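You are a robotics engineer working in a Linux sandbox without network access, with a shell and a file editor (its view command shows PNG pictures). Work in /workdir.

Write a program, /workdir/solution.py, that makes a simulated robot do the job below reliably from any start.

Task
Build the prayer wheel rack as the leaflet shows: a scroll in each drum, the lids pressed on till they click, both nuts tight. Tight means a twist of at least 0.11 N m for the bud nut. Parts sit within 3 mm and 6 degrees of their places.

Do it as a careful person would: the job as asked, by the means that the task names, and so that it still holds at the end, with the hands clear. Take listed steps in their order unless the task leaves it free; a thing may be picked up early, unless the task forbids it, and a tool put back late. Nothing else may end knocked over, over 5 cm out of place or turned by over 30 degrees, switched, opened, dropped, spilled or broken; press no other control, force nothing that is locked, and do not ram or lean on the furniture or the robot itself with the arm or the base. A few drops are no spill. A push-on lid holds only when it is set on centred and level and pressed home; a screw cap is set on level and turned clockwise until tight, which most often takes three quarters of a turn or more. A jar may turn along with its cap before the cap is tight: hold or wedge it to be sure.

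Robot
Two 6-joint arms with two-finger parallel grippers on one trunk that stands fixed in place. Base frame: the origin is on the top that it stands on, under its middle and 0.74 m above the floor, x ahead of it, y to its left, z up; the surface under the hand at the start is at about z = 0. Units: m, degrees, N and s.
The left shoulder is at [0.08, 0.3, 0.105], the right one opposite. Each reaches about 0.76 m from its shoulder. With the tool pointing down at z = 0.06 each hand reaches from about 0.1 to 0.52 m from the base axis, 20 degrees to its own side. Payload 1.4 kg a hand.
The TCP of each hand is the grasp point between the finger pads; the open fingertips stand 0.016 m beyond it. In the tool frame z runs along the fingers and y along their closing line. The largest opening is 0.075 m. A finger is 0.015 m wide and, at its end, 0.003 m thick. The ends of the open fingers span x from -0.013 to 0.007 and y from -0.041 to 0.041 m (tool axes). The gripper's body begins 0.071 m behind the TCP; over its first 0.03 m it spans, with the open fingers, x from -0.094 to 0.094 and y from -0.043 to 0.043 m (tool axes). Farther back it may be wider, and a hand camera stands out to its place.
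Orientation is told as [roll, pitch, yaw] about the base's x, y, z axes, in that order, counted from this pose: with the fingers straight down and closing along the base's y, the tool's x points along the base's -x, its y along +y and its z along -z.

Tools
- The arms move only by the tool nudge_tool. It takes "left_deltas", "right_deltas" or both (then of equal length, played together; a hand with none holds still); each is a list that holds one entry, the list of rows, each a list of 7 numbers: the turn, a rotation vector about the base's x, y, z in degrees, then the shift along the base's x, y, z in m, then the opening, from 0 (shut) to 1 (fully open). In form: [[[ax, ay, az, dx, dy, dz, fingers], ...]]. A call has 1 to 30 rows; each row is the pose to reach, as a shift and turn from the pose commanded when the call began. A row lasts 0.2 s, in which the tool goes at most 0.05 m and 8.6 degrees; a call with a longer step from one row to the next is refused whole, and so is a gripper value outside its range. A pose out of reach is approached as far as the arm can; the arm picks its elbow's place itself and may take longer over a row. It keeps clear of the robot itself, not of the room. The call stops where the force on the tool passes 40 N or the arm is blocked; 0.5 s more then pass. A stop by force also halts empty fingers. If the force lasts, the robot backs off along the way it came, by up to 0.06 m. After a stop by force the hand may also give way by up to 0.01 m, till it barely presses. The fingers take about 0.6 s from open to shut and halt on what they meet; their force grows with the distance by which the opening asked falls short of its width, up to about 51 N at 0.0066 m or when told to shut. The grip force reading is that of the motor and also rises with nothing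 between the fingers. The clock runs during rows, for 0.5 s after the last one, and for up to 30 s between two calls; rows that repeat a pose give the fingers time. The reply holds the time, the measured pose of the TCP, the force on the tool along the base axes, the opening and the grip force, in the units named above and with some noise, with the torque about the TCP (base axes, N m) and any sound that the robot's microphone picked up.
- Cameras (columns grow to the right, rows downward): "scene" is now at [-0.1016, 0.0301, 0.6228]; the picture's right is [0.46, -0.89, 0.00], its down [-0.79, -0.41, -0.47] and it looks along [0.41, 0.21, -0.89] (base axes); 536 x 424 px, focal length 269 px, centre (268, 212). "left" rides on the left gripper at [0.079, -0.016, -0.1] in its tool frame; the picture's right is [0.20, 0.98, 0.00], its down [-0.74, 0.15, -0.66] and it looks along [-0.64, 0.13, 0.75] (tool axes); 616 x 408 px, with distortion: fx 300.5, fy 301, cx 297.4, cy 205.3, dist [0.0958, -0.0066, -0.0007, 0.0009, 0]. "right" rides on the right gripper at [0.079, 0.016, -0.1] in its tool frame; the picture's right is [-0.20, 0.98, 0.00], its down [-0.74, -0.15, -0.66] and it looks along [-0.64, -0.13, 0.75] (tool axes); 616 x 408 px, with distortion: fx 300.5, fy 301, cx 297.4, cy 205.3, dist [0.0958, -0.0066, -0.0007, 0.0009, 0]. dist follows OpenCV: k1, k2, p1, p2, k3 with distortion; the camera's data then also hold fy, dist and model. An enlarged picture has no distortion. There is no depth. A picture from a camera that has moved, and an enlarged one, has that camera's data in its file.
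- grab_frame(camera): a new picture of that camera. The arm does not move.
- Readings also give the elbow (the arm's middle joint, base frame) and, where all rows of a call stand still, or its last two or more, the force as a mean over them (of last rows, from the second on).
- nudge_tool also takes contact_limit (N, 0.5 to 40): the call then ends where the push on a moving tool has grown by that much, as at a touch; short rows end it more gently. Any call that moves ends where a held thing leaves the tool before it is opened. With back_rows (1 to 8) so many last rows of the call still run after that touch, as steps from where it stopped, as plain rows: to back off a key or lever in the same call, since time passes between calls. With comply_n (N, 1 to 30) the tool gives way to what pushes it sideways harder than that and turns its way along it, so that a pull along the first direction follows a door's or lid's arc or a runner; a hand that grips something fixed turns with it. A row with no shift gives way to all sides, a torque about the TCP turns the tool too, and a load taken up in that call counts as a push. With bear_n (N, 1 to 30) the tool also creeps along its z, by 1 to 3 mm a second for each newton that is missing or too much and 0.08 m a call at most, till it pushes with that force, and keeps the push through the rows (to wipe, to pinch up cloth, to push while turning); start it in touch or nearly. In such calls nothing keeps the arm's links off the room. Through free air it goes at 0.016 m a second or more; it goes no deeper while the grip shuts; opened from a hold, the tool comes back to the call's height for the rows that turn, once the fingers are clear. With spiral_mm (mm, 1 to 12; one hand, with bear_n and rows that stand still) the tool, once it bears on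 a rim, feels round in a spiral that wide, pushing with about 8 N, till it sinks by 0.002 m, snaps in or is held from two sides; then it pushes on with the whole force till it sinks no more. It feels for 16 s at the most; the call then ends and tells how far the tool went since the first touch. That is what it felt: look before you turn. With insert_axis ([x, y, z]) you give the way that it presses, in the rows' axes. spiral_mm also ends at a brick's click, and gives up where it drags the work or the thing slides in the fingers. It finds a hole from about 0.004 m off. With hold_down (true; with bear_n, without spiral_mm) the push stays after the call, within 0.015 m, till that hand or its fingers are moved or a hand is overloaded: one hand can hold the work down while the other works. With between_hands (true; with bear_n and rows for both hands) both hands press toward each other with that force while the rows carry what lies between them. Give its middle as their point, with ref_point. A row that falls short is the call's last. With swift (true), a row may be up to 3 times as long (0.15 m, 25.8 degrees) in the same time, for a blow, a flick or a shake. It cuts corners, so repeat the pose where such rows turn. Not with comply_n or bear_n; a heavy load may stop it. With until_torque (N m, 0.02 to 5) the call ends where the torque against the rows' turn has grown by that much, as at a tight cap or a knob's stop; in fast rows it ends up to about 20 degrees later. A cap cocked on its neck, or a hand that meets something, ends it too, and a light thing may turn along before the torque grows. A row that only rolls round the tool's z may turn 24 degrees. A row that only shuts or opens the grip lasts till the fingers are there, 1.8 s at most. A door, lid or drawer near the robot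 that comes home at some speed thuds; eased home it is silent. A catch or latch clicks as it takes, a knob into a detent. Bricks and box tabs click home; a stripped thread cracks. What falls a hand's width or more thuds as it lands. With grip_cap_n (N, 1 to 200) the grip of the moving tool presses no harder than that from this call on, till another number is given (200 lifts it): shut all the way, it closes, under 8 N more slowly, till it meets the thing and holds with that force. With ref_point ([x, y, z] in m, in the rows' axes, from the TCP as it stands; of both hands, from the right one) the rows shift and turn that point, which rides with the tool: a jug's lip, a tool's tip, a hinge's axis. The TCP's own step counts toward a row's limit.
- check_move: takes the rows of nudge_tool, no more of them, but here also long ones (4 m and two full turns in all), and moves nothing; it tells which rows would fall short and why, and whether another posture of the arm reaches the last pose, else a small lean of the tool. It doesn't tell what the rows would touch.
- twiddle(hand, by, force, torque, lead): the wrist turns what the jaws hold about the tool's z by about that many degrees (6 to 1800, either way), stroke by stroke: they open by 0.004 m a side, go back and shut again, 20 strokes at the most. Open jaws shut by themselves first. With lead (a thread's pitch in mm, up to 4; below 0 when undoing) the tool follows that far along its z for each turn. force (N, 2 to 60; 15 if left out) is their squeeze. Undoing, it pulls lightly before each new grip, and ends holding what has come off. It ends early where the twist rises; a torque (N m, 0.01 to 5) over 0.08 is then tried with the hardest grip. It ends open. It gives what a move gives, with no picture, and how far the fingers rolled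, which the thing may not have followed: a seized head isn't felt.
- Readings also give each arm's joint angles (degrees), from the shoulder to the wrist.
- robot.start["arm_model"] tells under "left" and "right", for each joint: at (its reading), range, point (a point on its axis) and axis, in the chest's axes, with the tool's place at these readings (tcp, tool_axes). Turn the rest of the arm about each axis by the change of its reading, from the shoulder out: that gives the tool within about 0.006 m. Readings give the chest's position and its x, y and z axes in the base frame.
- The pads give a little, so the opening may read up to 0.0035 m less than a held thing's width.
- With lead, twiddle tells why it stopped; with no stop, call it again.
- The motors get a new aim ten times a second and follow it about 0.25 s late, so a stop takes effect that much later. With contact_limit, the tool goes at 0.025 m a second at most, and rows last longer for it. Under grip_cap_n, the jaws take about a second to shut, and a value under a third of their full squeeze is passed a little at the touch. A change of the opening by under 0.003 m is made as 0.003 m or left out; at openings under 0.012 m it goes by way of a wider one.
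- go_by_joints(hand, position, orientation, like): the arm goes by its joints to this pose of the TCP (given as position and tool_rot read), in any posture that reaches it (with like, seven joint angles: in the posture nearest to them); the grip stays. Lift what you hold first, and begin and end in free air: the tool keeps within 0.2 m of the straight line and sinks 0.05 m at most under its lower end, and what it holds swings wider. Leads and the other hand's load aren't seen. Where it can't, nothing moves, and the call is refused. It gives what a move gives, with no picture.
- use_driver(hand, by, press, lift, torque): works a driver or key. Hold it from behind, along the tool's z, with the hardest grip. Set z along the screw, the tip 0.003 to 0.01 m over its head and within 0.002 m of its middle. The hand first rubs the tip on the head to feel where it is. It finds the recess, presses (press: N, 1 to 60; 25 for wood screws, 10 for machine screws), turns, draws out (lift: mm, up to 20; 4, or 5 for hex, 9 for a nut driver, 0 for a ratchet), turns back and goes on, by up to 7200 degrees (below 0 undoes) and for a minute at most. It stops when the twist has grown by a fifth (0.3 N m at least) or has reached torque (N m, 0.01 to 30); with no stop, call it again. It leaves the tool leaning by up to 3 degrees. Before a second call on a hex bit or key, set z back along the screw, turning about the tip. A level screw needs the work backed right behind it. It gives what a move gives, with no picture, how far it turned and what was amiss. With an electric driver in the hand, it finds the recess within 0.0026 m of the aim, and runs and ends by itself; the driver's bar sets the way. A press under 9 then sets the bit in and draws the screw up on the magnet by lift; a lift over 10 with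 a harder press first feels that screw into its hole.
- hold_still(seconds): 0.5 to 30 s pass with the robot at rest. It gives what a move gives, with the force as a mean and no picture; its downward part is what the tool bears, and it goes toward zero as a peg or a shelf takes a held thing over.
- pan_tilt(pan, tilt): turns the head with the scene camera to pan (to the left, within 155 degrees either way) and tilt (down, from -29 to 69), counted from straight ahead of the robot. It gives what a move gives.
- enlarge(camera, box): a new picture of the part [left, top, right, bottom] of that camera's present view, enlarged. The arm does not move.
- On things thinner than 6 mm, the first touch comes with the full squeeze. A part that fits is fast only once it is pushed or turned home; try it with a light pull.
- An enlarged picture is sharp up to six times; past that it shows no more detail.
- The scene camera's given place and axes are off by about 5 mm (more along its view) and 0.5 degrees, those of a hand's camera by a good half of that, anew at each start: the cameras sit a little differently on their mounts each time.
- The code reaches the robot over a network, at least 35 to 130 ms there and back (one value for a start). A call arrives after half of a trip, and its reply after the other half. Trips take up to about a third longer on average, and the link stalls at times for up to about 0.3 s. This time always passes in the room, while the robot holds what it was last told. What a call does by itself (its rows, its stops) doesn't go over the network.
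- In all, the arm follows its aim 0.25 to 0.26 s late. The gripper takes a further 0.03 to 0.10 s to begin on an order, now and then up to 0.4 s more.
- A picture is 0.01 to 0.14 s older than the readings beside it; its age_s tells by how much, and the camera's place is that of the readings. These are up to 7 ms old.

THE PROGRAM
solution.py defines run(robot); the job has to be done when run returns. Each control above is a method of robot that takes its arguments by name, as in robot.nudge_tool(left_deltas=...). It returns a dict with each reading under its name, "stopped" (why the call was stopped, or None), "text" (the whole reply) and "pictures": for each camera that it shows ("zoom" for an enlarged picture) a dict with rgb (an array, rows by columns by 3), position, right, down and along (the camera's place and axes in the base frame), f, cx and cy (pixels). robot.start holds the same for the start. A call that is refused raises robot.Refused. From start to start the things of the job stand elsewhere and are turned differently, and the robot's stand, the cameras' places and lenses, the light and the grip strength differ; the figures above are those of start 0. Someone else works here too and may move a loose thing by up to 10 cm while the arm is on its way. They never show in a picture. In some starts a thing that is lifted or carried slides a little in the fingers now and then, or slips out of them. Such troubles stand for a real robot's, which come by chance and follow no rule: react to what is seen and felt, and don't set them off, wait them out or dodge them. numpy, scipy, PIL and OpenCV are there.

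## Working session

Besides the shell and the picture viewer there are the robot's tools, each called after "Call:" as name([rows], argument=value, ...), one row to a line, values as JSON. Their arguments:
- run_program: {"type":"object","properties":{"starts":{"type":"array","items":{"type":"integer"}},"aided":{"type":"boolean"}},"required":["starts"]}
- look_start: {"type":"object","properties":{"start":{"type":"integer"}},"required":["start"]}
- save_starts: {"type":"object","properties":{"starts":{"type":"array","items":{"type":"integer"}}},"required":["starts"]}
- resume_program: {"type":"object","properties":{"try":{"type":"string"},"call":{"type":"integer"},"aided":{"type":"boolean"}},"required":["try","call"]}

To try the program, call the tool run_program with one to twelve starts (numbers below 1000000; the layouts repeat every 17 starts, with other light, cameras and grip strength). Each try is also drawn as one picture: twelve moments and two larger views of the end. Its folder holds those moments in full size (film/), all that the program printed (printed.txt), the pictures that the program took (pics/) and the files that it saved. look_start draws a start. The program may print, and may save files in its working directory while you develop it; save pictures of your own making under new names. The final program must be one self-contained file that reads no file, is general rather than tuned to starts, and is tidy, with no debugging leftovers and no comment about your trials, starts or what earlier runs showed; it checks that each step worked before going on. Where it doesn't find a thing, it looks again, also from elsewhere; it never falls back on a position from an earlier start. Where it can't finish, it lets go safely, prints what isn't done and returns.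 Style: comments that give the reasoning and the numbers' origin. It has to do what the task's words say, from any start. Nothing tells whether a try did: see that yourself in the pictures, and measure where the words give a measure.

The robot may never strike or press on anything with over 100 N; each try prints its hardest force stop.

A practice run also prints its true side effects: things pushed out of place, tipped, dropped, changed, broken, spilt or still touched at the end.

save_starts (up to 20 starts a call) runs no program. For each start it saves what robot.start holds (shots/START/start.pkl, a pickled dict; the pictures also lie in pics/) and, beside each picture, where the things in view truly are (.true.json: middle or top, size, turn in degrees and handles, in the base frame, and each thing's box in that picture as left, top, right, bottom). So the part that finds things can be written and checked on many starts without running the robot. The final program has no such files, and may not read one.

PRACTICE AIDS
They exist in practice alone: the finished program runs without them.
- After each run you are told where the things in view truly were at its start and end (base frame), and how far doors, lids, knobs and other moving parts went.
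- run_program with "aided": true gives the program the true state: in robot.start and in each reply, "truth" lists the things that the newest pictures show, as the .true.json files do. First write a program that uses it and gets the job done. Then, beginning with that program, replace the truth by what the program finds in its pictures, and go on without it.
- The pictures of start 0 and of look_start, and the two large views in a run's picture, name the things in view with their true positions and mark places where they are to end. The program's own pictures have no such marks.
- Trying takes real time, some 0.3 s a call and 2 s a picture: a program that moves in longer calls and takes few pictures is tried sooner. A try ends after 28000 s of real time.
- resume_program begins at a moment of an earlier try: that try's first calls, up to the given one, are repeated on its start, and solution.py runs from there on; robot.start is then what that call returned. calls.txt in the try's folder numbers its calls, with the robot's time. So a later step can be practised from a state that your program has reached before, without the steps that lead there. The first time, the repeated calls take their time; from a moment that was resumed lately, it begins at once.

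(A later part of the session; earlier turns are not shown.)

```bash
cd /workdir; cat src/e_world.py
```

```text
# ---------------------------------------------------------------------------------------------
# Looking: finding the things, keeping track of them, and mapping what else stands on the table
# ---------------------------------------------------------------------------------------------

CELL = 0.01
GRID = np.stack([*np.meshgrid(np.arange(-0.35, 0.95, CELL), np.arange(-1.1, 1.1, CELL), indexing="ij"),
                 np.zeros((130, 220))], -1)
ROUND = ("bush", "nut", "scroll", "lid", "drum")
EITHER_WAY_UP = ("bush", "scroll")
FOUND = 0.42  # the share of its outline by which a thing counts as seen; 0.6 to 0.9 is usual
# How far a thing may have moved since it was last seen; the smaller doubts are tried first.
ON_TABLE = (on_table(0.3), on_table(4, 1.5), on_table(40, 10))
IN_HAND = (spread((0.15, 0.3, 0.1), 0.15), spread((1.5, 6, 1), (4, 1, 4)), spread((3, 20, 2), (10, 1.5, 10)))


def from_bases(P):
    """Distance on the table to the nearer arm's base."""
    return np.hypot(P[..., 0] - 0.06, np.abs(P[..., 1]) - 0.3)


def settled(T):
    """A pose made level, and set on the table or on the stand's base, whichever is nearer."""
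    return shift(*T[:2, 3], BASE_TOP * MM * (T[2, 3] > BASE_TOP / 2 * MM)) @ turn(2, heading(T[:3, 0]))


def disc(radius):
    return cv2.getStructuringElement(cv2.MORPH_ELLIPSE, (2 * int(radius) + 1,) * 2)


def silhouette(view, shapes, T):
    mask = np.zeros(view.size[::-1], np.uint8)
    for shape in shapes:
        points = apply(T, shape.outline(inv(T)[:3, 3])[0])
        points = points[points[:, 2] > 0.02]
        if len(points) > 2:
            uv = np.clip(view.project(points), -3000, 3000)
            cv2.fillConvexPoly(mask, cv2.convexHull(np.round(uv).astype(np.int32)), 1)
    return mask


def colour_cast(picture):
    """By how much a camera shows the table, just in front of the robot, off its average colour."""
    view = View(picture)
    points = apply(inv(view.told), GRID[norm(GRID - (0.3, 0, 0), axis=-1) < 0.35])
    uv = view.project(points)
    uv = uv[view.shows(uv, points[:, 2]) & (sample(view.maps["wood"], uv) > 0.9)]
    return np.median(sample(view.hue, uv), 0) - WOOD if len(uv) > 30 else np.zeros(2)


class Rig:
    """The robot with what is known about it and about the table."""

    def __init__(self, robot):
        self.robot, self.belief = robot, Belief()
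        self.arms = [Arm(self, hand) for hand in SIDE]
        self.head_mount = self.belief.add(spread(0.5, (5, 5, 8)))
        self.pan, self.clicked, self.chance = None, False, np.random.default_rng(0)
        self.stand, self.things, self.done = None, [], []
        self.fronts = []  # places where the clutter is known to be the leaflet's front
        self.lost = {}  # by name, where a part was last known to be before it fell or went missing
        self.casts = {name: colour_cast(robot.start["pictures"][name]) for name in ("scene", *SIDE)}
        self.bare, self.covered, self.searched, self.pale, self.printed = np.zeros((5,) + GRID.shape[:2], bool)
        self.map_clutter()

    def call(self, name, **arguments):
        try:
            reply = getattr(self.robot, name)(**arguments)
        except self.robot.Refused as refusal:
            raise Setback(f"{name} was refused: {refusal}") from refusal
        count_call(name, reply)  #DEV
        self.clicked |= bool(re.search("snap|click", str(reply.get("heard"))))
        for arm in self.arms if "left_position" in reply else ():
            arm.take(reply)
        return reply

    def other(self, arm):
        return self.arms[arm is self.arms[0]]

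    def loose(self, name=None):
        return [t for t in self.things if t.kind and not t.carrier and name in (None, t.name)]

    def seated(self, name):
        return [t for t in self.things if t.name == name and t.carrier is self.stand]

    def missing(self, name):
        return len(self.open_places(name)) > sum(t.name == name for t in self.things)

    def open_places(self, name):
        return [place for place in KINDS[name].places if (name, place) not in self.done]

    def lose(self, part, fell=False):
        """Strike a part off the list. If it fell, it may also have knocked a neighbour over."""
        log("lost", part.name, part.middle())  #DEV
        self.things.remove(part)
        self.lost[part.name] = part.middle()
        for other in self.loose():
            other.doubtful |= other.name in ROUND and fell and norm((other.middle() - part.middle())[:2]) < 0.08

    def finish(self, part):
        """From now on a part counts as a piece of the stand."""
        self.things.remove(part)
        self.done.append((part.name, part.place))
        self.stand.shapes, self.clicked = assembly(self.done), False
        for arm in self.arms:
            arm.aim, arm.shunned = None, []

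    def picture(self, arm=None, box=None):
        """A view from that arm's camera (or the scene camera). It holds until the robot moves."""
        name = arm.hand if arm else "scene"
        view = View(self.call("enlarge", camera=name, box=box)["pictures"]["zoom"] if box else
                    self.call("grab_frame", camera=name)["pictures"][name], self.casts[name])
        view.arm, x = arm, lambda: self.belief.x
        if arm:
            view.slots = np.r_[arm.slots(), arm.mount]
            view.camera = lambda: arm.pose() @ arm.lens @ step(x()[arm.mount])
        else:
            view.slots, view.camera = self.head_mount, lambda: view.told @ step(x()[self.head_mount])
        balls = [FIXED_BALLS] + [a.balls() if a is not arm else link_balls(a.hand, a.true(a.q))[:6] for a in self.arms]
        balls = carried(inv(view.camera()), np.vstack(balls))
        balls = balls[np.argsort(-balls[:, 2])]
        for (u, v), (_, _, depth, radius) in zip(view.project(balls[:, :3]), balls):
            if depth > 1.5 * radius and abs(u) + abs(v) < 5000:  # the links' corners stand out a little
                cv2.circle(view.robot, (int(u), int(v)), int(1.15 * view.f[0] * radius / depth), depth, -1)
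        return view

    def closer(self, view, point, size):
        """The view enlarged to that far round a point, or the view itself where that gains little."""
        p = apply(inv(view.camera()), point)
        half = np.maximum(view.f[1] * size * norm(p) / p[2] ** 2 / view.size[1], 1 / 12) * view.size
        if p[2] < 0.05 or half[0] > 0.3 * view.size[0]:
            return view
        middle = np.clip(view.project(p), half + 1, view.size - half - 1)
        return self.picture(view.arm, [int(v) for v in np.r_[middle - half, middle + half]])

    def screens(self, view, T, size, but=None):
        """What may hide something of that size at T before the camera."""
        to_camera, found = inv(view.camera()), []
        for thing in self.things:
            pose = to_camera @ thing.pose()
            apart = norm(unit(pose[:3, 3]) - unit(T[:3, 3]))
            if thing is not but and apart < 1.2 * (size / norm(T[:3, 3]) + thing.size / norm(pose[:3, 3])):
                found.append((pose, thing.shapes))
        if view.arm:
            found.append((to_camera @ view.arm.pose(), finger_shapes(view.arm.width)))
        return found

    def measure(self, view, shapes, pose, slots, others):
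        """Fit shapes to a view near where they are expected. Returns the share of their outline
        that was found (0 for a fit that can't be right), and what there is to learn from it."""
        prior, J, cov = self.belief.predict(pose, slots)

        def merit(found):
            d = gap(prior, found[0])
            return found[2] * min(found[3] / 40, 1) - 0.002 * d @ inv(cov) @ d

        best = fit(view, shapes, prior, prior, cov, others)
        blur = np.sqrt(np.trace(cov[3:, 3:])) * view.f[0] / norm(prior[:3, 3])  # in pixels
        for seed in range(int(np.clip(blur / 2.5, best[2] < 0.7, 4))):  # one search alone can go astray
            start = search(view, shapes, prior, 2 * cov, others, seed)
            best = max(best, fit(view, shapes, start, prior, cov, others), key=merit)
        T, after, share, count = best
        d = gap(prior, T)
        share *= min(count / 22, 1) * (d @ inv(cov) @ d < 36)
        show_fit(view, shapes, prior, T, others, cov, after, share, count, share > FOUND)  #DEV
        return share, (pose, J, cov, T, after)

    def observe(self, view, thing, *doubts):
        """Find a thing in a view, allowing in turn for its having shifted by each of the doubts.
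        A wider search finds false matches more easily, so it has to do clearly better."""
        def pose():
            return thing.seen(view.camera())

        others, known = self.screens(view, pose(), thing.size, thing), self.belief.P
        best = FOUND, known, None
        for level, doubt in enumerate(doubts or (0.0,)):
            if best[0] < 0.62:
                self.belief.P = known.copy()
                self.belief.loosen(thing.slot, doubt)
                share, lesson = self.measure(view, thing.shapes, pose, np.r_[view.slots, thing.slots(), thing.bias], others)
                if share > best[0] + (0.2 if best[2] else 0.12 * bool(level)):
                    best = share, self.belief.P, lesson
        self.belief.P = best[1]
        if best[2]:
            self.belief.learn(*best[2])
        return bool(best[2])

    def in_sight(self, view, thing):
        """Whether most of a thing's outline should show in a view."""
        T = inv(view.camera()) @ thing.pose()
        P, N, _ = outline(thing.shapes, T, self.screens(view, T, thing.size, thing))
        return T[2, 3] > 0.05 and in_pixels(view, T, P, N)[3].sum() > 0.6 * len(outline(thing.shapes, T)[0])

    def observe_fingers(self, view):
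        """The fingers in their own camera's picture tell how the camera sits on the hand."""
        arm = view.arm
        share, lesson = self.measure(view, finger_shapes(arm.width), lambda: inv(view.camera()) @ arm.pose(), arm.mount, ())
        if share > 0.6:
            self.belief.learn(*lesson)

    def from_stand(self, point):
        """How far from the stand's base a point is, seen from above; below 0 over it."""
        return SHAPES["stand"][0].distance(apply(inv(self.stand.pose()), np.r_[point[:2], BASE_TOP / 2 * MM]))

    def explained(self, view, margin=3 * MM, but_base=False):
        """The pixels taken up by the robot and by the things already known, with a margin."""
        to_camera, mask = inv(view.camera()), view.robot < FAR
        for thing in self.things + [view.arm] * bool(view.arm):
            T = to_camera @ thing.pose()
            if T[2, 3] > 0.03:
                shapes = finger_shapes(thing.width) if thing is view.arm else thing.shapes[but_base and thing is self.stand:]
                mask |= cv2.dilate(silhouette(view, shapes, T), disc(1.5 + view.f[0] * margin / T[2, 3])) > 0
        return mask

    def likeness(self, view, shapes, pose, cov, ground=("wood",)):
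        """How well a model, searched for near a pose, matches: its score (0 if it doesn't) and pose."""
        camera = view.camera()
        prior = inv(camera) @ pose
        others = self.screens(view, prior, 0.16 if shapes[0].colour == "red" else 0.06)
        T, _, share, count = fit(view, shapes, search(view, shapes, prior, cov, others, count=240), prior, cov, others)
        body = silhouette(view, [s for s in shapes if s.colour != "steel"], T)
        rim = cv2.dilate(body, disc(2 + view.f[0] * 4 * MM / T[2, 3])) > cv2.dilate(body, disc(1))
        body, rim = (body > 0) & view.fresh, rim & view.fresh
        if share < 0.45 or count < 0.55 * len(outline(shapes, T)[0]) or not body.any() or not rim.any():
            return 0, None
        material = view.maps[shapes[0].colour]
        fill, spill, wood = material[body].mean(), material[rim].mean(), sum(view.maps[k][rim].mean() for k in ground)
        log("  like", [k for k in SHAPES if SHAPES[k] is shapes], (camera @ T)[:3, 3], "share %.2f fill %.2f spill %.2f wood %.2f" % (share, fill, spill, wood))  #DEV
        # A part is filled with its material and has table round it; the leaflet's drawings have paper.
        return (share + fill - 2 * spill if fill > 0.55 and spill < 0.35 and wood > 0.3 else 0), camera @ T

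    def adopt(self, view, name, spot, tilt=0):
        """Add a thing to the list that stands on the table or on the stand's base, if it is seen there."""
        cov = on_table(15, 10 if tilt % 180 else 0.1 if name in ROUND else 3)
        thing = Thing(self.belief, name, settled(spot), cov, tilt)
        if self.observe(view, thing):
            self.things.append(thing)
            self.stand, thing.doubtful = thing if name == "stand" else self.stand, name in self.lost and name in ROUND
            log("found", name, thing.middle(), "tilt", tilt, "heading %.0f" % heading(spot[:3, 0]))  #DEV
            return True
        return False

    def find_lacquered(self, view, name):
        """Look for the stand or the rail: the red as seen from above is matched with a rectangle."""
        base = SHAPES[name][0]
        uv = view.project(apply(inv(view.camera()), GRID.reshape(-1, 3) + 1.5 * base.half[2] * UP))
        shown = view.inside(uv) & (sample((~self.explained(view)).astype(np.float32), uv) > 0.5)
        red = ((2 * sample(view.maps["red"], uv) - 1) * shown).reshape(GRID.shape[:2]).astype(np.float32)
        offsets, yaws, scores = np.mgrid[-20:21, -20:21].transpose(1, 2, 0) * CELL, np.arange(0, 180, 4), []
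        for yaw in yaws:
            beyond = (np.abs(offsets @ turn(2, yaw)[:2, :2]) - base.half[:2]).max(-1)
            inner, band = ramp(beyond, CELL / 2, -CELL / 2), (beyond > CELL) & (beyond < 3 * CELL)
            scores.append(cv2.filter2D(red, -1, inner / inner.sum() - 0.5 * band / band.sum()))
        scores = np.array(scores) * (from_bases(GRID) < 0.8)
        for _ in range(3):
            k, i, j = np.unravel_index(scores.argmax(), scores.shape)
            if scores[k, i, j] < 0.4:
                break
            close = self.closer(view, GRID[i, j] + 0.03 * UP, 0.2)
            close.fresh = ~self.explained(close)
            score, pose = self.likeness(close, SHAPES[name], shift(*GRID[i, j]) @ turn(2, yaws[k]),
                                        spread((0.7, 0.7, 4), (25, 15, 6)))
            if score and self.adopt(close, name, pose):
                return
            scores[:, norm(GRID - GRID[i, j], axis=-1) < 0.06] = 0

    def scan(self, view):
        """Bring the list of things in line with a view: drop what has gone, add what is new."""
        to_camera = inv(view.camera())
        for part in self.loose():
            T = to_camera @ part.pose()
            P = outline(part.shapes, T, self.screens(view, T, part.size, part))[0]
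            points = apply(T, 0.6 * P + 0.2 * part.kind.height * UP)
            uv = view.project(points)
            uv = uv[view.shows(uv, points[:, 2])]
            if len(uv) > 0.7 * len(outline(part.shapes, T)[0]):
                own = cv2.dilate(view.maps[part.shapes[0].colour], disc(view.f[0] * 6 * MM / T[2, 3]))
                if sample(own, uv).mean() < 0.25 and sample(view.maps["wood"] + view.maps["red"], uv).mean() > 0.7:
                    self.lose(part)
        for name in ("stand", "rail"):
            if not any(t.name == name for t in self.things) and (self.stand or name == "stand"):
                self.find_lacquered(view, name)
        tried = []
        while True:
            brass = (view.maps["copper"] > 0.3) & ~self.explained(view)
            if any(self.missing(name) and self.from_stand(point) < 0.05 for name, point in self.lost.items()):
                brass |= (view.maps["gold"] > view.maps["red"] + 0.3) & ~self.explained(view, but_base=True)
            _, _, stats, middles = cv2.connectedComponentsWithStats(brass.astype(np.uint8))
            for area, middle in sorted(zip(stats[1:, 4], map(tuple, middles[1:])), reverse=True):
                point = view.on_level(view.camera(), np.array(middle), 0.012)
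                if point is None or from_bases(point) > 0.85 or any(norm(point - p) < 0.012 for p in tried):
                    continue
                # A bush, the smallest part, shows some 300 square mm; the largest about ten times that.
                if 80 < area * (apply(to_camera, point)[2] / view.f[0] / MM) ** 2 < 12000 and area >= 3:
                    tried.append(point)
                    if self.identify(self.closer(view, point, 0.06), point):
                        break
            else:
                return

    def matches(self, view, name, point, fallen):
        """How well a kind of round part matches on the ray to a point: upright on the table or, if it
        may have fallen, at any of its rests and on the stand's base too. Gives (score, name, spot, tilt)."""
        eye, found = view.camera()[:3, 3], []
        for tilt, level in itertools.product((0,) + TIPPED[name].rests * fallen, (0, BASE_TOP * MM)[:1 + fallen]):
            rest, turned = lying(name, tilt), bool(tilt % 180)
            height = level + apply(rest, KINDS[name].height / 2 * UP)[2]
            centre = eye + (point - eye) * (eye[2] - height) / (eye[2] - point[2])
            if fallen and (self.from_stand(centre) > 0.01 if level else self.from_stand(centre) < 0):
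                continue
            cov = moved_on(spread((0.7, 0.7, 18 if turned else 0.1), (10, 10, 2)), rest)
            for yaw in range(0, 180 if name in EITHER_WAY_UP else 360, 45) if turned else (0,):
                score, pose = self.likeness(view, SHAPES[name], shift(*centre[:2], level) @ turn(2, yaw) @ rest, cov,
                                            ("wood", "red")[:1 + fallen])
                found += [(score, name, pose @ inv(rest), tilt)] if score else []
        return found

    def identify(self, view, point):
        """Try each kind of round part at a spot of brass colour, and adopt the best that matches."""
        view.fresh, matches = ~self.explained(view, MM, bool(self.lost)), []
        for name in ROUND:
            fallen = name in self.lost and self.missing(name) and self.from_clutter(point * [1, 1, 0]) > -0.02
            matches += self.matches(view, name, point, bool(fallen))
        score, *match = max(matches, key=lambda match: match[0], default=(0,))
        return score > 1.0 and self.adopt(view, *match)

    def rests_seen(self, view, part):
        """The matches, at all of its rests, for a part that is already on the list."""
        self.things.remove(part)
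        view.fresh = ~self.explained(view, MM, True)
        keep_view(self, view, part)  #DEV
        matches = self.matches(view, part.name, part.middle(), True)
        self.things.append(part)
        return matches

    def note_table(self, view):
        """Note where a view shows bare table, and where something that isn't of the job covers it."""
        points = apply(inv(view.camera()), GRID)
        uv = view.project(points)
        near = cv2.dilate(self.explained(view, 8 * MM).astype(np.uint8), disc(0.03 * view.f[0]))
        shown = view.inside(uv) & (points[..., 2] > 0.05)
        wood = sample(view.maps["wood"], uv) > 0.5
        self.bare |= shown & wood
        self.searched |= shown & wood
        other = shown & ~wood & (sample(near, uv) == 0)
        self.covered |= other
        self.pale |= other & (sample(view.maps["wall"], uv) > 0.5)
        self.printed |= other & (sample(view.maps["red"], uv) > 0.9)
        self.map_clutter()

    def map_clutter(self):
        """Signed distances to the patches that were never seen bare (jars, leaflet), and to the walls.
        A wall is wide and pale, without the leaflet's red drawings, and goes on where an arm hides it."""
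        def shaped(mask, *steps):
            for operation, cells in steps:
                mask = cv2.morphologyEx(mask.astype(np.uint8), operation, disc(cells)) > 0
            return mask

        def distances(mask):
            outside, inside = (cv2.distanceTransform(m.astype(np.uint8), cv2.DIST_L2, 5) for m in (~mask, mask))
            return (np.minimum(outside, 50) - np.minimum(inside, 50) - 1) * CELL

        self.clutter = distances(shaped(self.covered & ~self.bare, (cv2.MORPH_OPEN, 1), (cv2.MORPH_CLOSE, 2)))
        free = shaped(self.bare, (cv2.MORPH_OPEN, 2)) | (from_bases(GRID) < 0.13)
        free |= shaped(self.printed & ~self.bare, (cv2.MORPH_OPEN, 1), (cv2.MORPH_DILATE, 10))
        self.walls = distances(shaped(self.pale & ~free, (cv2.MORPH_OPEN, 5), (cv2.MORPH_CLOSE, 15)) & ~free)

    def from_clutter(self, P):
        """Clearance of points from the clutter. Its height isn't seen: it is taken to be a jar's at
        the edge, and to rise steeply behind that. The leaflet's front slopes up from the table at 58 degrees."""
        d, walls = (sample(image, (P[..., 1::-1] - GRID[0, 0, 1::-1]) / CELL) for image in (self.clutter, self.walls))
        clear = np.maximum(d, P[..., 2] - np.clip(0.115 - 3 * (d + 0.03), 0.115, 0.3))
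        for point in self.fronts:
            sloping = np.maximum(clear, 0.87 * (d + CELL) + 0.5 * P[..., 2])
            clear = np.where(norm((P - point)[..., :2], axis=-1) < 0.2, sloping, clear)
        return np.minimum(clear, walls)

    def overview(self, pan):
        """The scene camera's view at that pan, tilted so as to take in 0.1 to 1 m from the post."""
        if pan != self.pan:
            self.call("pan_tilt", pan=pan, tilt=58)
            self.pan = pan
        return self.picture()

    def survey(self):
        for pan in (60, 0, -60)[::1 if self.pan == 60 else -1]:
            view = self.overview(pan)
            if self.stand and self.in_sight(view, self.stand):
                # Seen from several pans, the stand also shows how the camera sits on the head.
                self.observe(self.closer(view, self.stand.middle(), 0.2), self.stand, *ON_TABLE)
            self.scan(view)
            if self.stand:
                self.note_table(view)
```

```bash
cd /workdir; cat src/d_arm.py
```

```text
# ---------------------------------------------------------------------------------------------
# What is known only roughly: joint zeros, camera mounts and the things' poses share one Kalman
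# filter, so that every picture improves both the things' places and the arm that took it.
# ---------------------------------------------------------------------------------------------

class Setback(Exception):
    """A step didn't work out; the job looks again and tries anew."""


class Belief:
    def __init__(self):
        self.x, self.P = np.zeros(0), np.zeros((0, 0))

    def add(self, cov):
        slot = len(self.x) + np.arange(len(cov))
        self.x, self.P = np.pad(self.x, (0, len(cov))), np.pad(self.P, (0, len(cov)))
        self.loosen(slot, cov)
        return slot

    def loosen(self, slot, cov, keep=1.0):
        """Keep that share of what is known about these numbers, and add new doubt."""
        keep = keep * np.ones(len(slot))
        self.x[slot] *= keep
        self.P[slot] *= keep[:, None]
        self.P[:, slot] *= keep
        self.P[np.ix_(slot, slot)] += cov

    def predict(self, pose, slots):
        """For a function that gives a pose: its value, its slope and its covariance."""
        T, J, tiny = pose(), np.zeros((6, len(self.x))), 1e-5
        for i in np.unique(slots):
            self.x[i] += tiny
            J[:, i] = gap(T, pose()) / tiny
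            self.x[i] -= tiny
        return T, J, J @ self.P @ J.T + spread(0.03, 0.1)

    def learn(self, pose, J, before, T, after):
        """Take in that this pose, expected with covariance before, is T with covariance after."""
        gain = self.P @ J.T @ inv(before)
        for _ in range(3):  # repeated, since the first errors are too large for one linear step
            self.x += gain @ gap(pose(), T)
        self.P -= gain @ (before - after) @ gain.T
        self.P = (self.P + self.P.T) / 2

    def impose(self, pose, slots, T, cov):
        """Take in that a pose is T, to within the covariance cov."""
        prior, J, before = self.predict(pose, slots)
        after = inv(inv(before) + inv(cov))
        self.learn(pose, J, before, prior @ step(after @ inv(cov) @ gap(prior, T)), after)


def on_table(mm, degrees=0.1):
    """Covariance of something that stands flat, its place and heading known that well."""
    return spread((0.1, 0.1, degrees), (mm, mm, 0.15))


class Thing:
    """A rigid thing whose pose is given in that of its carrier: the table, the stand or an arm."""

    def __init__(self, belief, name, pose, cov, tilt=0):
        self.belief, self.name, self.shapes = belief, name, SHAPES[name]
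        self.size, self.slot = 0.16 if name in ("stand", "rail") else 0.045, belief.add(0 * cov)
        self.put(None, pose, cov, tilt)
        self.place, self.doubtful = None, False  # where on the stand it sits; if it may have fallen over
        # Highlights lead a fit astray alike in every picture: in tilt (rad) and in distance (as a
        # share of it), and most of all on the small, faceted nut.
        shine = {"nut": 1, "stand": 0.005, "rail": 0.005}.get(name, 0.17)
        self.bias = belief.add(np.diag([0.05, 0.05, 0.022]) ** 2 * shine ** 2)

    def put(self, carrier, local, cov, tilt=0):
        """Give it a new pose. For a part that lies on the table at a tilt, that is the spot under it."""
        self.carrier, self.anchor, self.tilt = carrier, local, tilt
        self.kind, self.rest = (TIPPED if tilt else KINDS).get(self.name), lying(self.name, 0 if carrier else tilt)
        self.belief.loosen(self.slot, cov, keep=0)

    def local(self):
        return self.anchor @ step(self.belief.x[self.slot]) @ self.rest

    def middle(self):
        return apply(self.pose(), (self.kind.height / 2 if self.kind else 0.05) * UP)

    def pose(self):
        return self.carrier.pose() @ self.local() if self.carrier else self.local()

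    def seen(self, camera):
        """Its pose before a camera as a fit would find it."""
        middle, (roll, pitch, far) = shift(z=self.kind.height / 2 if self.kind else 0), self.belief.x[self.bias]
        T = inv(camera) @ self.pose() @ middle @ step([roll, pitch, 0, 0, 0, 0])
        return shift(*far * T[:3, 3]) @ T @ inv(middle)

    def slots(self):
        return np.r_[self.slot, self.carrier.slots()] if self.carrier else self.slot


# Friction lets each joint trail its command by LAG degrees, and by LOADED more for each metre of
# lever that the arm's weight has on it (both measured by reversing). The joints' stiffness, in
# N m per radian, comes from the force readings with the fingers on the table.
LAG, LOADED = np.array([0.4, 0.2, 0.2, 0.85, 0.8, 0.85]), np.array([0, 3.6, 3.6, 2.2, 1.5, 0])
STIFFNESS = np.array([80, 80, 80, 10, 10, 10])
# What an arm's readings leave out, as standard deviations (from pictures of a known thing in many
# postures). Fixed: the joints' zeros (degrees), their sag (degrees per metre of lever) and a shift
# of the tool (m). Changing as the arm moves: the joints' play (degrees) and a further drift (m).
ZERO, SAG, OFFSET = np.array([1.5, 2.5, 3, 4, 3, 3]), np.full(4, 4.0), np.full(3, 0.03)
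PLAY, DRIFT = np.array([0.22, 0.12, 0.12, 0.2, 0.25, 0.3]), np.full(3, 0.002)


class Arm:
    """One arm. Postures q are motor readings; poses are where the tool is believed to be truly."""

    def __init__(self, rig, hand):
        self.rig, self.belief, self.hand = rig, rig.belief, hand
        # The fingertips are read to some millimetres in front of the arm, whatever the joints' errors.
        front = inverse(hand, shift(0.35, 0.3 * SIDE[hand], 0.1) @ DOWN)
        cov = np.diag(np.r_[ZERO, SAG, OFFSET, PLAY, DRIFT] ** 2)
        H = jacobian(hand, front)[3:] @ np.radians(self.effects(front))
        self.unknown = cov - cov @ H.T @ inv(H @ cov @ H.T + np.eye(3) * 0.007 ** 2) @ H @ cov
        self.slot = self.belief.add(self.unknown)
        self.mount = self.belief.add(spread(0.35, (2.5, 2.5, 4)))
        self.q, self.load, self.opening, self.lag = None, None, 1.0, np.zeros((2, 6))
        self.aim, self.shunned = None, []  # the pose it is working at, and those at which that failed
        self.take(rig.robot.start)
        self.command, self.told, self.adrift = self.q.copy(), self.reading, False
        self.lens = inv(self.reading) @ View(rig.robot.start["pictures"][hand]).told

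    def take(self, reply):
        """Take over the readings of a reply."""
        j, side = reply[self.hand + "_joint angles"], SIDE[self.hand]
        q = np.array([-side * j[0], j[1], j[3], j[4], side * (j[5] - 90), side * j[6]])
        self.reading = shift(*reply[self.hand + "_position"])
        self.reading[:3, :3] = Rotation.from_euler(
            "xyz", reply[self.hand + "_tool_rot"], degrees=True).as_matrix() @ DOWN[:3, :3]
        if self.q is not None and np.abs(q - self.q).max() > 0.15:
            moved = np.abs(q - self.q)
            keep = np.exp(-np.r_[moved / 10, np.full(3, (norm(moved) / 50) ** 1.5)])
            fresh = np.r_[PLAY, DRIFT] ** 2 * (1 - keep ** 2) + np.r_[np.minimum(moved, 0.6 * PLAY), 0, 0, 0] ** 2
            self.belief.loosen(self.slot[-9:], np.diag(fresh), keep)
        self.q, self.angles, self.here, self.width = q, list(j), self.effects(q), reply[self.hand + "_gripper_width"]
        self.force, self.torque = np.array(reply[self.hand + "_ft_force"]), np.array(reply[self.hand + "_torque"])

    def levers(self, q):
        """For each joint, the lever that the weight of the arm beyond it has on it."""
        points = [T[..., :3, 3] for T in links(self.hand, q)]
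        axes = jacobian(self.hand, q)[..., :3, :]
        levers = [(np.cross(UP, np.mean(points[i + 1:], 0) - points[i]) * axes[..., i + 1]).sum(-1) for i in range(4)]
        return np.stack([0 * levers[0], *levers, 0 * levers[0]], -1)

    def leads(self, q):
        """By how much a command has to lead each joint to turn it down (first row) or up."""
        levers = self.levers(q)
        half = LAG + LOADED * np.abs(levers)
        carrying = self.bearing(q, np.zeros(3), -self.load.kind.weight) if self.load else 0
        return np.array([-half, half]) - 0.2 * LOADED * levers + carrying + self.lag

    def effects(self, q):
        """How many degrees each joint truly differs from its reading, per unit of each unknown."""
        J = jacobian(self.hand, q)
        Jt, sags = np.swapaxes(J, -1, -2), self.levers(q)[..., None, 1:5]
        shifts = np.degrees(np.linalg.solve(Jt @ J + np.eye(6) * 0.03 ** 2, Jt[..., 3:]))
        own = np.broadcast_to(np.eye(6), J.shape)
        return np.concatenate([own, own[..., 1:5] * sags, shifts, own, shifts], -1)

    def true(self, q):
        return q + self.effects(q) @ self.belief.x[self.slot]

    def pose(self):
        return forward(self.hand, self.q + self.here @ self.belief.x[self.slot])

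    def slots(self):
        return self.slot

    def balls(self, Q=None, every=1):
        """Arm and hand as they stand, or in an array of postures; the hand's balls may be thinned out."""
        true = self.true(self.q if Q is None else Q)
        hand = hand_balls(self.hand, self.width)[::-every] + [0, 0, 0, 0.002 * (every - 1)]
        return np.concatenate([link_balls(self.hand, true), carried(forward(self.hand, true), hand)], -2)

    def posture(self, T):
        """The readings at which the tool truly is at T (or at each of an array of poses)."""
        wanted = inverse(self.hand, T)
        fine = np.isfinite(wanted).all(-1)
        q = wanted[fine]
        for _ in range(5 if len(q) else 0):
            q = q + wanted[fine] - self.true(q)
        wanted[fine] = q
        return wanted

    def rows(self, commands):
        poses = forward(self.hand, commands)
        turns = Rotation.from_matrix(poses[:, :3, :3] @ self.told[:3, :3].T).as_rotvec(degrees=True)
        for before, vector in zip(turns, turns[1:]):  # past half a turn it has to grow on, not flip
            vector[:] = min(vector, vector - 360 * unit(vector), key=lambda v: norm(v - before))
        return [np.c_[turns, poses[:, :3, 3] - self.told[:3, 3], np.full(len(poses), self.opening)].tolist()]

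    def spaced(self, postures, stride=0.047, degrees=8.2, start=None):
        """The postures, with as many between them as keep each row within these steps."""
        out = [self.command if start is None else start]
        for q in postures:
            for count in itertools.count(1):
                way = np.linspace(out[-1], q, count + 1)
                T = forward(self.hand, way)
                turned = Rotation.from_matrix(T[1:, :3, :3] @ T[:-1, :3, :3].transpose(0, 2, 1)).magnitude()
                if norm(np.diff(T[:, :3, 3], axis=0), axis=1).max() <= stride and turned.max() <= np.radians(degrees):
                    break
            out += list(way[1:])
        return np.array(out[1:])

    def reachable(self, commands):
        """How many of these commands the robot would carry out before it has to keep clear of itself."""
        reply = self.rig.call("check_move", **{self.hand + "_deltas": self.rows(commands)})
        short = re.search(r"fall short: row (\d+)", reply["text"])
        if short: log("SHORT", self.hand, len(commands), commands[int(short[1]) - 1], reply["text"][:200])  #DEV
        return int(short[1]) - 1 if short else len(commands)

    def nudge(self, commands, **options):
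        reply = self.rig.call("nudge_tool", **{self.hand + "_deltas": self.rows(commands)}, **options)
        self.command, self.told = commands[-1], forward(self.hand, commands[-1])
        if reply["stopped"]:
            self.lose_track()
            raise Setback(f"the {self.hand} arm stopped: {reply['stopped']}")

    def send(self, commands, **options):
        """Give joint commands as rows, as far as the robot can follow them; tells if it could. A row
        that fell short would leave it unknown from which pose the next ones count."""
        commands = self.spaced(np.clip(commands, LIMITS[0] + 0.3, LIMITS[1] - 0.3))
        most = 30 if norm(np.array(self.rows(commands))[0, :, :3], axis=1).max() < 170 else 20
        for part in np.array_split(commands, (len(commands) + most - 1) // most):
            count = self.reachable(part)
            if count:
                self.nudge(part[:count], **options)
            if count < len(part):
                return False
        return True

    def lose_track(self):
        """Rows count from the last command, and a call that ends early leaves that near the tool."""
        self.command, self.told, self.adrift = self.q.copy(), self.reading, True

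    def regain_track(self):
        """A move by joints goes to an absolute pose, so that the command is known again. Close to
        the robot's own body it is refused, and has to wait for the next time."""
        if self.adrift:
            command, T = self.q.copy(), forward(self.hand, self.q)
            angles = Rotation.from_matrix((T @ DOWN)[:3, :3]).as_euler("xyz", degrees=True)
            with contextlib.suppress(Setback):
                self.rig.call("go_by_joints", hand=self.hand, position=T[:3, 3].tolist(),
                              orientation=angles.tolist(), like=self.angles)
                self.command, self.told, self.adrift = command, T, False
                log("regained", self.hand, self.command - self.q)  #DEV

    def follow(self, path, learn=0.35, **options):
        """Pass through postures. Each joint's command leads by its friction lag, so that it arrives.
        In free air the lags are corrected by the share learn of what is left, and a path that can't
        be followed is a Setback. With learn = 0 the arm may meet something, and goes as far as it can."""
        within = np.logical_and.accumulate(room_in_joints(np.array(path)) > 0)
        if learn and not within.all():
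            raise Setback("a pose is out of reach")
        path = np.vstack([self.q, np.array(path)[within]])
        lead, commands, way, true = self.command - self.q, [self.command], np.zeros(6), self.true(path)
        for i in range(1, len(path)):
            ahead = true[i:] - true[i - 1]
            far = np.abs(ahead) > 0.12  # a joint with less to go is better left where it sticks
            first = np.sign(ahead[far.argmax(0), range(6)]) * far.any(0)
            way = np.where(first != 0, first, way)
            lead = np.where(way == 0, lead, np.where(way > 0, *self.leads(path[i])[::-1]))
            commands.append(path[i] + lead - np.where(way != 0, 0, true[i] - true[0]))
        whole = self.send(commands[1:] + commands[-1:], **options)
        left = path[-1] - self.q
        log("follow", self.hand, "miss", -left, "mm", (forward(self.hand, self.q) - forward(self.hand, path[-1]))[:3, 3] / MM, "way", way, "" if whole and within.all() else "CUT")  #DEV
        if learn:
            error = gap(forward(self.hand, self.q), forward(self.hand, path[-1]))
            if not whole or norm(error[:3]) > np.radians(4) or norm(error[3:]) > 0.02:
                raise Setback(f"the {self.hand} arm fell short")
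            for j in np.flatnonzero((true[-1] - true[max(len(true) - 3, 0)]) * way > 0.45):
                side = int(way[j] > 0)
                self.lag[side, j] = np.clip(self.lag[side, j] + learn * np.clip(left[j], -1, 1), -0.8, 0.8)

    def line(self, goal, stride=0.012, learn=0.35):
        """Take the tool straight to a pose, by that far a row."""
        start = self.pose()
        d = gap(start, goal)
        count = int(max(norm(d[3:]) / stride, norm(d[:3]) / (3 * stride))) + 1
        self.follow(self.posture(np.array([start @ step(d * t) for t in np.linspace(0, 1, count + 1)[1:]])), learn)

    def swing(self, postures):
        """Go through postures by the joints, easing off at the end so as not to overshoot."""
        path = self.spaced(postures, 0.04, 7.5, self.q)
        last = np.vstack([self.q, path])[-2]
        self.follow(np.vstack([path[:-1], last + 0.6 * (path[-1] - last), path[-1]]))

    def settle(self, goal):
        """Arrive at a pose to about 0.5 mm. Small steps are lost in the friction, so the tool backs
        off upward and comes in with every joint turning, each the way it goes on as the tool sinks."""
        q, above = self.posture(np.array([goal, shift(z=5 * MM) @ goal]))
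        side = np.where(np.abs(above - q) > 0.05, np.sign(above - q), np.where(self.command > self.q, -1, 1))
        back = side * np.maximum(np.abs(above - q), 0.6)
        self.follow([q + back, q + back, q + back / 2, q], learn=0.6)

    def bearing(self, q, point, force):
        """What has to be added to a command for a point of the tool to bear down with that force."""
        lever = forward(self.hand, self.true(q))[..., :3, :3] @ point
        wrench = -force * np.concatenate([np.cross(lever, UP), UP + 0 * lever], -1)
        return np.degrees((wrench[..., None] * jacobian(self.hand, self.true(q))).sum(-2) / STIFFNESS)

    def set_fingers(self, width, force=None):
        """Open to a width, or with a width of 0 grip with that force."""
        self.opening = min(width / OPEN, 1.0)
        self.nudge(self.command[None], **({"grip_cap_n": force} if force else {}))
```

```bash
cd /workdir; cat src/f_plan.py | head -260
```

```text
# ---------------------------------------------------------------------------------------------
# Planning: which arm takes a part at which angle, and by which way it gets there
# ---------------------------------------------------------------------------------------------

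YAWS = np.arange(0, 360, 12)
TILTS = (-36, -24, -12, 0, 10, 20, 30, 40, 48, 55)
SLANTS, SWINGS = np.arange(-180, 180, 6), np.arange(-54, 61, 6)  # fingers to a fallen part's axis, to the plumb
DROPS = np.array([0, 4, 8, 12, 16, 20, 24, 28, 33, 40]) * MM
RELAY = 3.0  # what it costs to set a part down on the way, on the scale of the other costs


def apart(A, B):
    """For each set of balls in A, its least clearance from the balls B."""
    d = norm(A[..., :, None, :3] - B[..., None, :, :3], axis=-1) - A[..., :, None, 3] - B[..., None, :, 3]
    return d.min((-1, -2))


def from_body(hand, Q, balls):
    """For each posture, the clearance of forearm and hand (balls in tool axes) from the robot itself."""
    limbs, balls = link_balls(hand, Q), carried(forward(hand, Q), balls)
    both = np.concatenate([balls, limbs[:, 6:]], 1)
    feet = np.min([foot.distance(both[..., :3]) for foot in FEET], 0) - both[..., 3]
    return np.min([feet.min(1), apart(both, FIXED_BALLS), apart(balls, limbs[:, :5])], 0)


def allowed(hand, Q, width):
    """The clearance from itself as the robot judges it: by its readings, and with 11 mm more round
    the fingers and the gripper's body."""
    balls = hand_balls(hand, width)[::-2]
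    balls[:, 3] += 0.011 * (balls[:, 2] > -0.1)
    # A wrist over the base's axis would leave open which way the base joint turns.
    wrist = apply(turn(2, -Q[:, 0]), links(hand, Q)[3][:, None, :3, 3] - base_of(hand))[:, 0, 0]
    return np.minimum(from_body(hand, Q, balls), wrist - 0.02)


def from_things(rig, balls, arm, skip):
    """For each set of balls, its clearance from the table and from what stands on it."""
    P, r = balls[..., :3], balls[..., 3]
    d = np.minimum(rig.from_clutter(P), P[..., 2] + 0.012 * (r < 3.5 * MM)) - r  # tips may skim the table
    for thing in rig.things:
        if thing is not skip and thing.carrier is not arm:
            pose = thing.pose()
            near = (norm(P - pose[:3, 3], axis=-1) - r < thing.size + 0.05) & (P[..., 2] - r < pose[2, 3] + 0.18)
            local = apply(inv(pose), P[near])
            d[near] = np.minimum(d[near], np.min([s.distance(local) for s in thing.shapes], 0) - r[near])
    return d.min(-1)


def room(rig, arm, Q, width, load=None, skip=None, present=False):
    """For each posture, the least clearance of arm, hand and load (balls in tool axes) from all else.
    The other arm counts as it stands at present, or else by the column that it can't get out of the way."""
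    if not 0 < len(Q) <= 200:  # in batches, to keep the arrays small
        batches = [room(rig, arm, Q[i:i + 200], width, load, skip, present) for i in range(0, len(Q), 200)]
        return np.concatenate([[]] + batches)
    true, balls = arm.true(Q), hand_balls(arm.hand, width)
    balls = balls if load is None else np.vstack([balls, load])
    tool = forward(arm.hand, true)
    both = np.concatenate([carried(tool, balls), link_balls(arm.hand, true)[:, 6:]], 1)
    least = np.min([from_things(rig, both, arm, skip), allowed(arm.hand, Q, width),
                    from_body(arm.hand, true, balls[::-2]) + 4 * MM], 0)
    base = base_of(rig.other(arm).hand)
    other = rig.other(arm).balls(every=10) if present else chain(base + 0.04 * UP, base + 0.3 * UP, 0.045, 6)
    other = other[norm(other[:, None, :3] - tool[:, :3, 3], axis=-1).min(1) < 0.4]
    return np.minimum(least, apart(both, other) - 0.02) if len(other) else least  # both arms' places are unsure


def burden(arm):
    """The balls of an arm's load in tool axes, if it has one."""
    return carried(arm.load.local(), part_balls(arm.load.name)) if arm.load else None


def lifted(arm, T, height):
    """Poses that far above T (either may be an array). Where the arm can't keep the orientation up
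    there, with a few degrees and millimetres to spare, the tool leans outward. Close to the arm's
    own base it also moves outward, once the fingers are clear, or the camera would meet the arm."""
    height, away = np.asarray(height)[..., None], (T[..., :3, 3] - base_of(arm.hand)) * [1, 1, 0]
    out, about = T + 0 * height[..., None], turn(2, heading(away))
    out[..., :3, 3] += height * UP + unit(away) * np.clip(height - 0.03, 0, 0.03) * ramp(norm(away, axis=-1)[..., None], 0.14, 0.11)
    for lean in (4, 8, 14, 22, 32):
        Q = arm.posture(out)
        short = (room_in_joints(Q) < 3) | (spare_reach(Q) < 3 * MM)
        if not short.any():
            break
        out[..., :3, :3] = np.where(short[..., None, None], about @ turn(1, -lean) @ inv(about) @ T, out)[..., :3, :3]
    return out


def tip_height(T):
    """How high the fingertips' lowest corner is with the tool at T (or at each of an array of poses)."""
    z, back, front = FINGER[0][:3]
    return apply(T, np.array([[back, 0, z], [front, 0, z]]) * MM)[..., 2].min(-1)


def grasp(tilt, low, pad, along=0.0):
    """The tool's pose in an upright part's axes, the tips' lowest corner at the height low."""
    R = pointing(0, tilt)
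    return shift(along - apply(R, pad)[0], 0, low - tip_height(R)) @ R


def grasps(kind):
    """The ways to hold a kind of part, and their costs: 20 degrees of tilt set the pads plumb."""
    alongs = (0, -0.03, 0.03) if kind.name == "rail" else (0,)
    found = [(grasp(tilt, kind.low, kind.pad, along), ((tilt - 18) / 35) ** 2 + 30 * abs(along))
             for tilt in TILTS for along in alongs]
    # Far out, the camera under the hand meets the table. It does so later if the very tips take
    # a tall part at its top.
    if kind.height > 0.03:
        found += [(grasp(tilt, kind.height - 0.011, np.array([0, 0, 0.012])), 3.0) for tilt in (55, 59, 63)]
    return tuple(map(np.array, zip(*found)))


def headings(kind):
    return turn(2, (0, 180) if kind.name == "rail" else YAWS)


def open_width(kind):
    return kind.width + 0.018  # the hand is lined up to about 4 mm before it comes down


def posture_cost(Q):
    """Far from the joints' limits, with a straight wrist and with reach to spare is best, so that
    a part that sits a little off can still be lined up. Infinite where out of reach."""
    margin = room_in_joints(Q)
    cost = 2.5 * np.exp(-np.maximum(margin, 0) / 7) + 3 * np.exp(-spare_reach(Q) / 0.012)
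    return np.where(margin > 2, cost + (Q[..., 4] / 50) ** 2 + (Q[..., 5] / 130) ** 2, np.inf)


def pose_cost(arm, poses):
    """The postures for these poses, and their cost. What is like a pose that has failed costs more."""
    Q = arm.posture(poses)
    cost = posture_cost(Q)
    for T in arm.shunned:
        turned = 3 - (poses[:, :3, :3] * T[:3, :3]).sum((1, 2))  # about the angle squared
        cost += 2.5 * np.exp(-turned / 0.2 - (norm(poses[:, :2, 3] - T[:2, 3], axis=1) / 0.06) ** 2)
    return Q, cost


def tightness(clearance):
    return np.where(clearance > 0, 3 * np.exp(-np.maximum(clearance, 0) / 0.005), np.inf)


def blindness(rig, arm, Q, points, skip):
    """A cost for each posture in which something stands between the camera and its point."""
    eyes = (forward(arm.hand, arm.true(Q)) @ arm.lens)[:, :3, 3]
    sight = points[:, None] + (eyes - points)[:, None] * np.linspace(0.15, 0.9, 12)[:, None]
    return 2.5 * ramp(from_things(rig, np.pad(sight, ((0, 0), (0, 0), (0, 1))), arm, skip), 0.008, -0.003)


def table_costs(rig, arm, kind, poses, skip=None):
    """What it costs to come down to each of these tool poses on the table with open fingers."""
    flat = poses.reshape(-1, 4, 4)
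    Q, cost = pose_cost(arm, flat)
    fine = np.flatnonzero(np.isfinite(cost))
    top = arm.posture(lifted(arm, flat[fine], 0.06))
    fine, top = fine[room_in_joints(top) > 2], top[room_in_joints(top) > 2]
    total, both = np.full(len(flat), np.inf), (Q[fine], top)
    clear = np.minimum(*(room(rig, arm, q, open_width(kind), skip=skip) for q in both))
    blind = np.maximum(*(blindness(rig, arm, q, apply(flat[fine], kind.pad[None])[:, 0], skip) for q in both))
    total[fine] = cost[fine] + tightness(clear) + blind + 0.7 * np.maximum(1 - tip_height(flat[fine]) / MM, 0)
    return total.reshape(poses.shape[:-2])


def seat_costs(rig, arm, kind, poses, skip=None):
    """For tool poses that hold a part on its seat: the cost, and how far above the seat the hand has
    to let go. Only bush, drum and scroll may slide the rest of the way."""
    flat, rise = poses.reshape(-1, 4, 4), kind.tip - kind.seat
    cost = pose_cost(arm, shift(z=rise + 0.008) @ flat)[1]
    total, drop = np.full(len(flat), np.inf), np.zeros(len(flat))
    for height in DROPS if kind.name in ("bush", "drum", "scroll") else DROPS[:1]:
        fine = np.flatnonzero(cost + 60 * height < total)
        Q = arm.posture(shift(z=height + (kind.rest - kind.seat) / 2) @ flat[fine])
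        fine, Q = fine[room_in_joints(Q) > 2], Q[room_in_joints(Q) > 2]
        here = cost[fine] + 60 * height + 0.5 * tightness(room(rig, arm, Q, kind.width + 0.007, skip=skip) - MM)
        if kind.name == "lid" and len(Q):  # the commands that press it home have to be allowed too
            Q = Q + arm.bearing(Q, kind.pad, PRESSES[-1])
            here += 3 * ramp(np.minimum(allowed(arm.hand, Q, kind.width) / MM, 3 * room_in_joints(Q)), 12, -12)
        drop[fine[here < total[fine]]] = height
        total[fine] = np.minimum(total[fine], here)
    return total.reshape(poses.shape[:-2]), drop.reshape(poses.shape[:-2])


def free_spots(rig, part, clear_of=None):
    """Poses on bare table between the arms where a part can be set down to be taken anew."""
    known = np.array([t.pose()[:2, 3] for t in rig.things] + [base_of(hand)[:2] for hand in SIDE], np.float32)
    hull, outline_balls, found = cv2.convexHull(known), part_balls(part.name), []
    bare = cv2.erode(cv2.morphologyEx(rig.bare.astype(np.uint8), cv2.MORPH_CLOSE, disc(4)), disc(3))
    yaws = range(0, 180, 30) if part.name == "rail" else (0,)
    for x, y, yaw in itertools.product(np.arange(0.12, 0.44, 0.03), np.arange(-0.24, 0.25, 0.03), yaws):
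        T = shift(x, y) @ turn(2, yaw)
        P = apply(T, outline_balls[:, :3])
        if cv2.pointPolygonTest(hull, (x, y), True) > -0.05 and sample(bare, (P[:, 1::-1] - GRID[0, 0, 1::-1]) / CELL).all():
            found.append((T, P))
    P = np.array([P for _, P in found]).reshape(len(found), -1, 3)
    gaps = [t.shapes[0].distance(apply(inv(t.pose()), P)).min(1) - 0.05 * (t is clear_of)
            for t in rig.things if t is not part]
    gaps += [s.distance(P).min(1) for s in FEET] + [rig.from_clutter(P).min(1)]
    score = np.minimum(np.min(gaps, 0), 0.06) - 0.1 * np.array([abs(T[1, 3]) + abs(T[0, 3] - 0.25) for T, _ in found])
    spots = []
    for i in np.argsort(-score):
        if np.min(gaps, 0)[i] > 0.02 and all(norm(found[i][0] - T) > 0.07 for T in spots) and len(spots) < 8:
            spots.append(found[i][0])
    return spots


def seat_of(rig, kind, place):
    return rig.stand.pose() @ shift(place * MM, 0, kind.seat)


def hold_costs(rig, part, pose):
    """By arm and hold: what it costs to take a part from this pose on the table, and with which
    facing. In a tight corner finer steps are tried, and a sideways lean, which the pads square out."""
    holds, liking = grasps(part.kind)
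    facings, extra = headings(part.kind), 0.0
    for _ in range(1 + (part.name in ROUND)):
        poses = pose @ facings @ holds[:, None]
        costs = np.array([table_costs(rig, arm, part.kind, poses, part) for arm in rig.arms]) + liking[:, None] + extra
        best = costs.min(2), facings[costs.argmin(2)]
        if costs.min() < 2.5:
            break
        leans, pivot = np.repeat([0, -6, 6], 60), shift(z=part.kind.low)
        facings, extra = turn(2, np.arange(180) * 6) @ pivot @ turn(0, leans) @ inv(pivot), np.abs(leans) / 6
    return best


def clearings(rig, part, cost, reckon):
    """Ways to move a loose neighbour without which a part's cost, as reckon() gives it, would be so
    much less that this pays. Each is given as for cheapest."""
    for other in rig.loose() if cost > RELAY + 1 else ():
        near = other.shapes[0].distance(apply(inv(other.pose()), part.pose()[:3, 3])) < 0.13
        if near and other is not part and not other.tilt:
            rig.things.remove(other)
            without = reckon()
            rig.things.append(other)
            if without + RELAY < cost:
                take, facing = hold_costs(rig, other, other.pose())
                return [(take + hold_costs(rig, other, spot)[0], facing, other, spot)
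                        for spot in free_spots(rig, other, clear_of=part)]
    return []


def cheapest(rig, options):
    """Of options (costs by arm and hold, facings, part, spot) the best, as (arm, part, hold, facing, spot)."""
    total, facing, part, spot = min(options, key=lambda option: option[0].min())
    a, g = np.unravel_index(total.argmin(), total.shape)
    log("PLAN", part.name, part.pose()[:3, 3], rig.arms[a].hand, "grasp", g, "facing %.0f lean %.0f" % (heading(facing[a, g][:, 0]), 57.3 * facing[a, g][2, 1]), "cost %.2f" % total.min(), None if spot is None else spot[:2, 3])  #DEV
    if not np.isfinite(total.min()):
        raise Setback(f"no arm can take the {part.name} to its place")
    return rig.arms[a], part, grasps(part.kind)[0][g], facing[a, g], spot


def choose(rig, parts, places):
    """Which place to fill next, and what to take for it and how: (place, arm, part, hold, facing, spot).
    The tool's pose in the part's axes is facing @ hold. With a spot the part is only set down there:
    it is in the way of another one, or no single hold suits both the table and the stand."""
    kind = parts[0].kind
    takes, facings = zip(*(hold_costs(rig, part, part.pose()) for part in parts))
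    holds, liking = grasps(kind)
    gives = [np.array([seat_costs(rig, arm, kind, seat_of(rig, kind, place) @ headings(kind) @ holds[:, None])[0].min(1)
```

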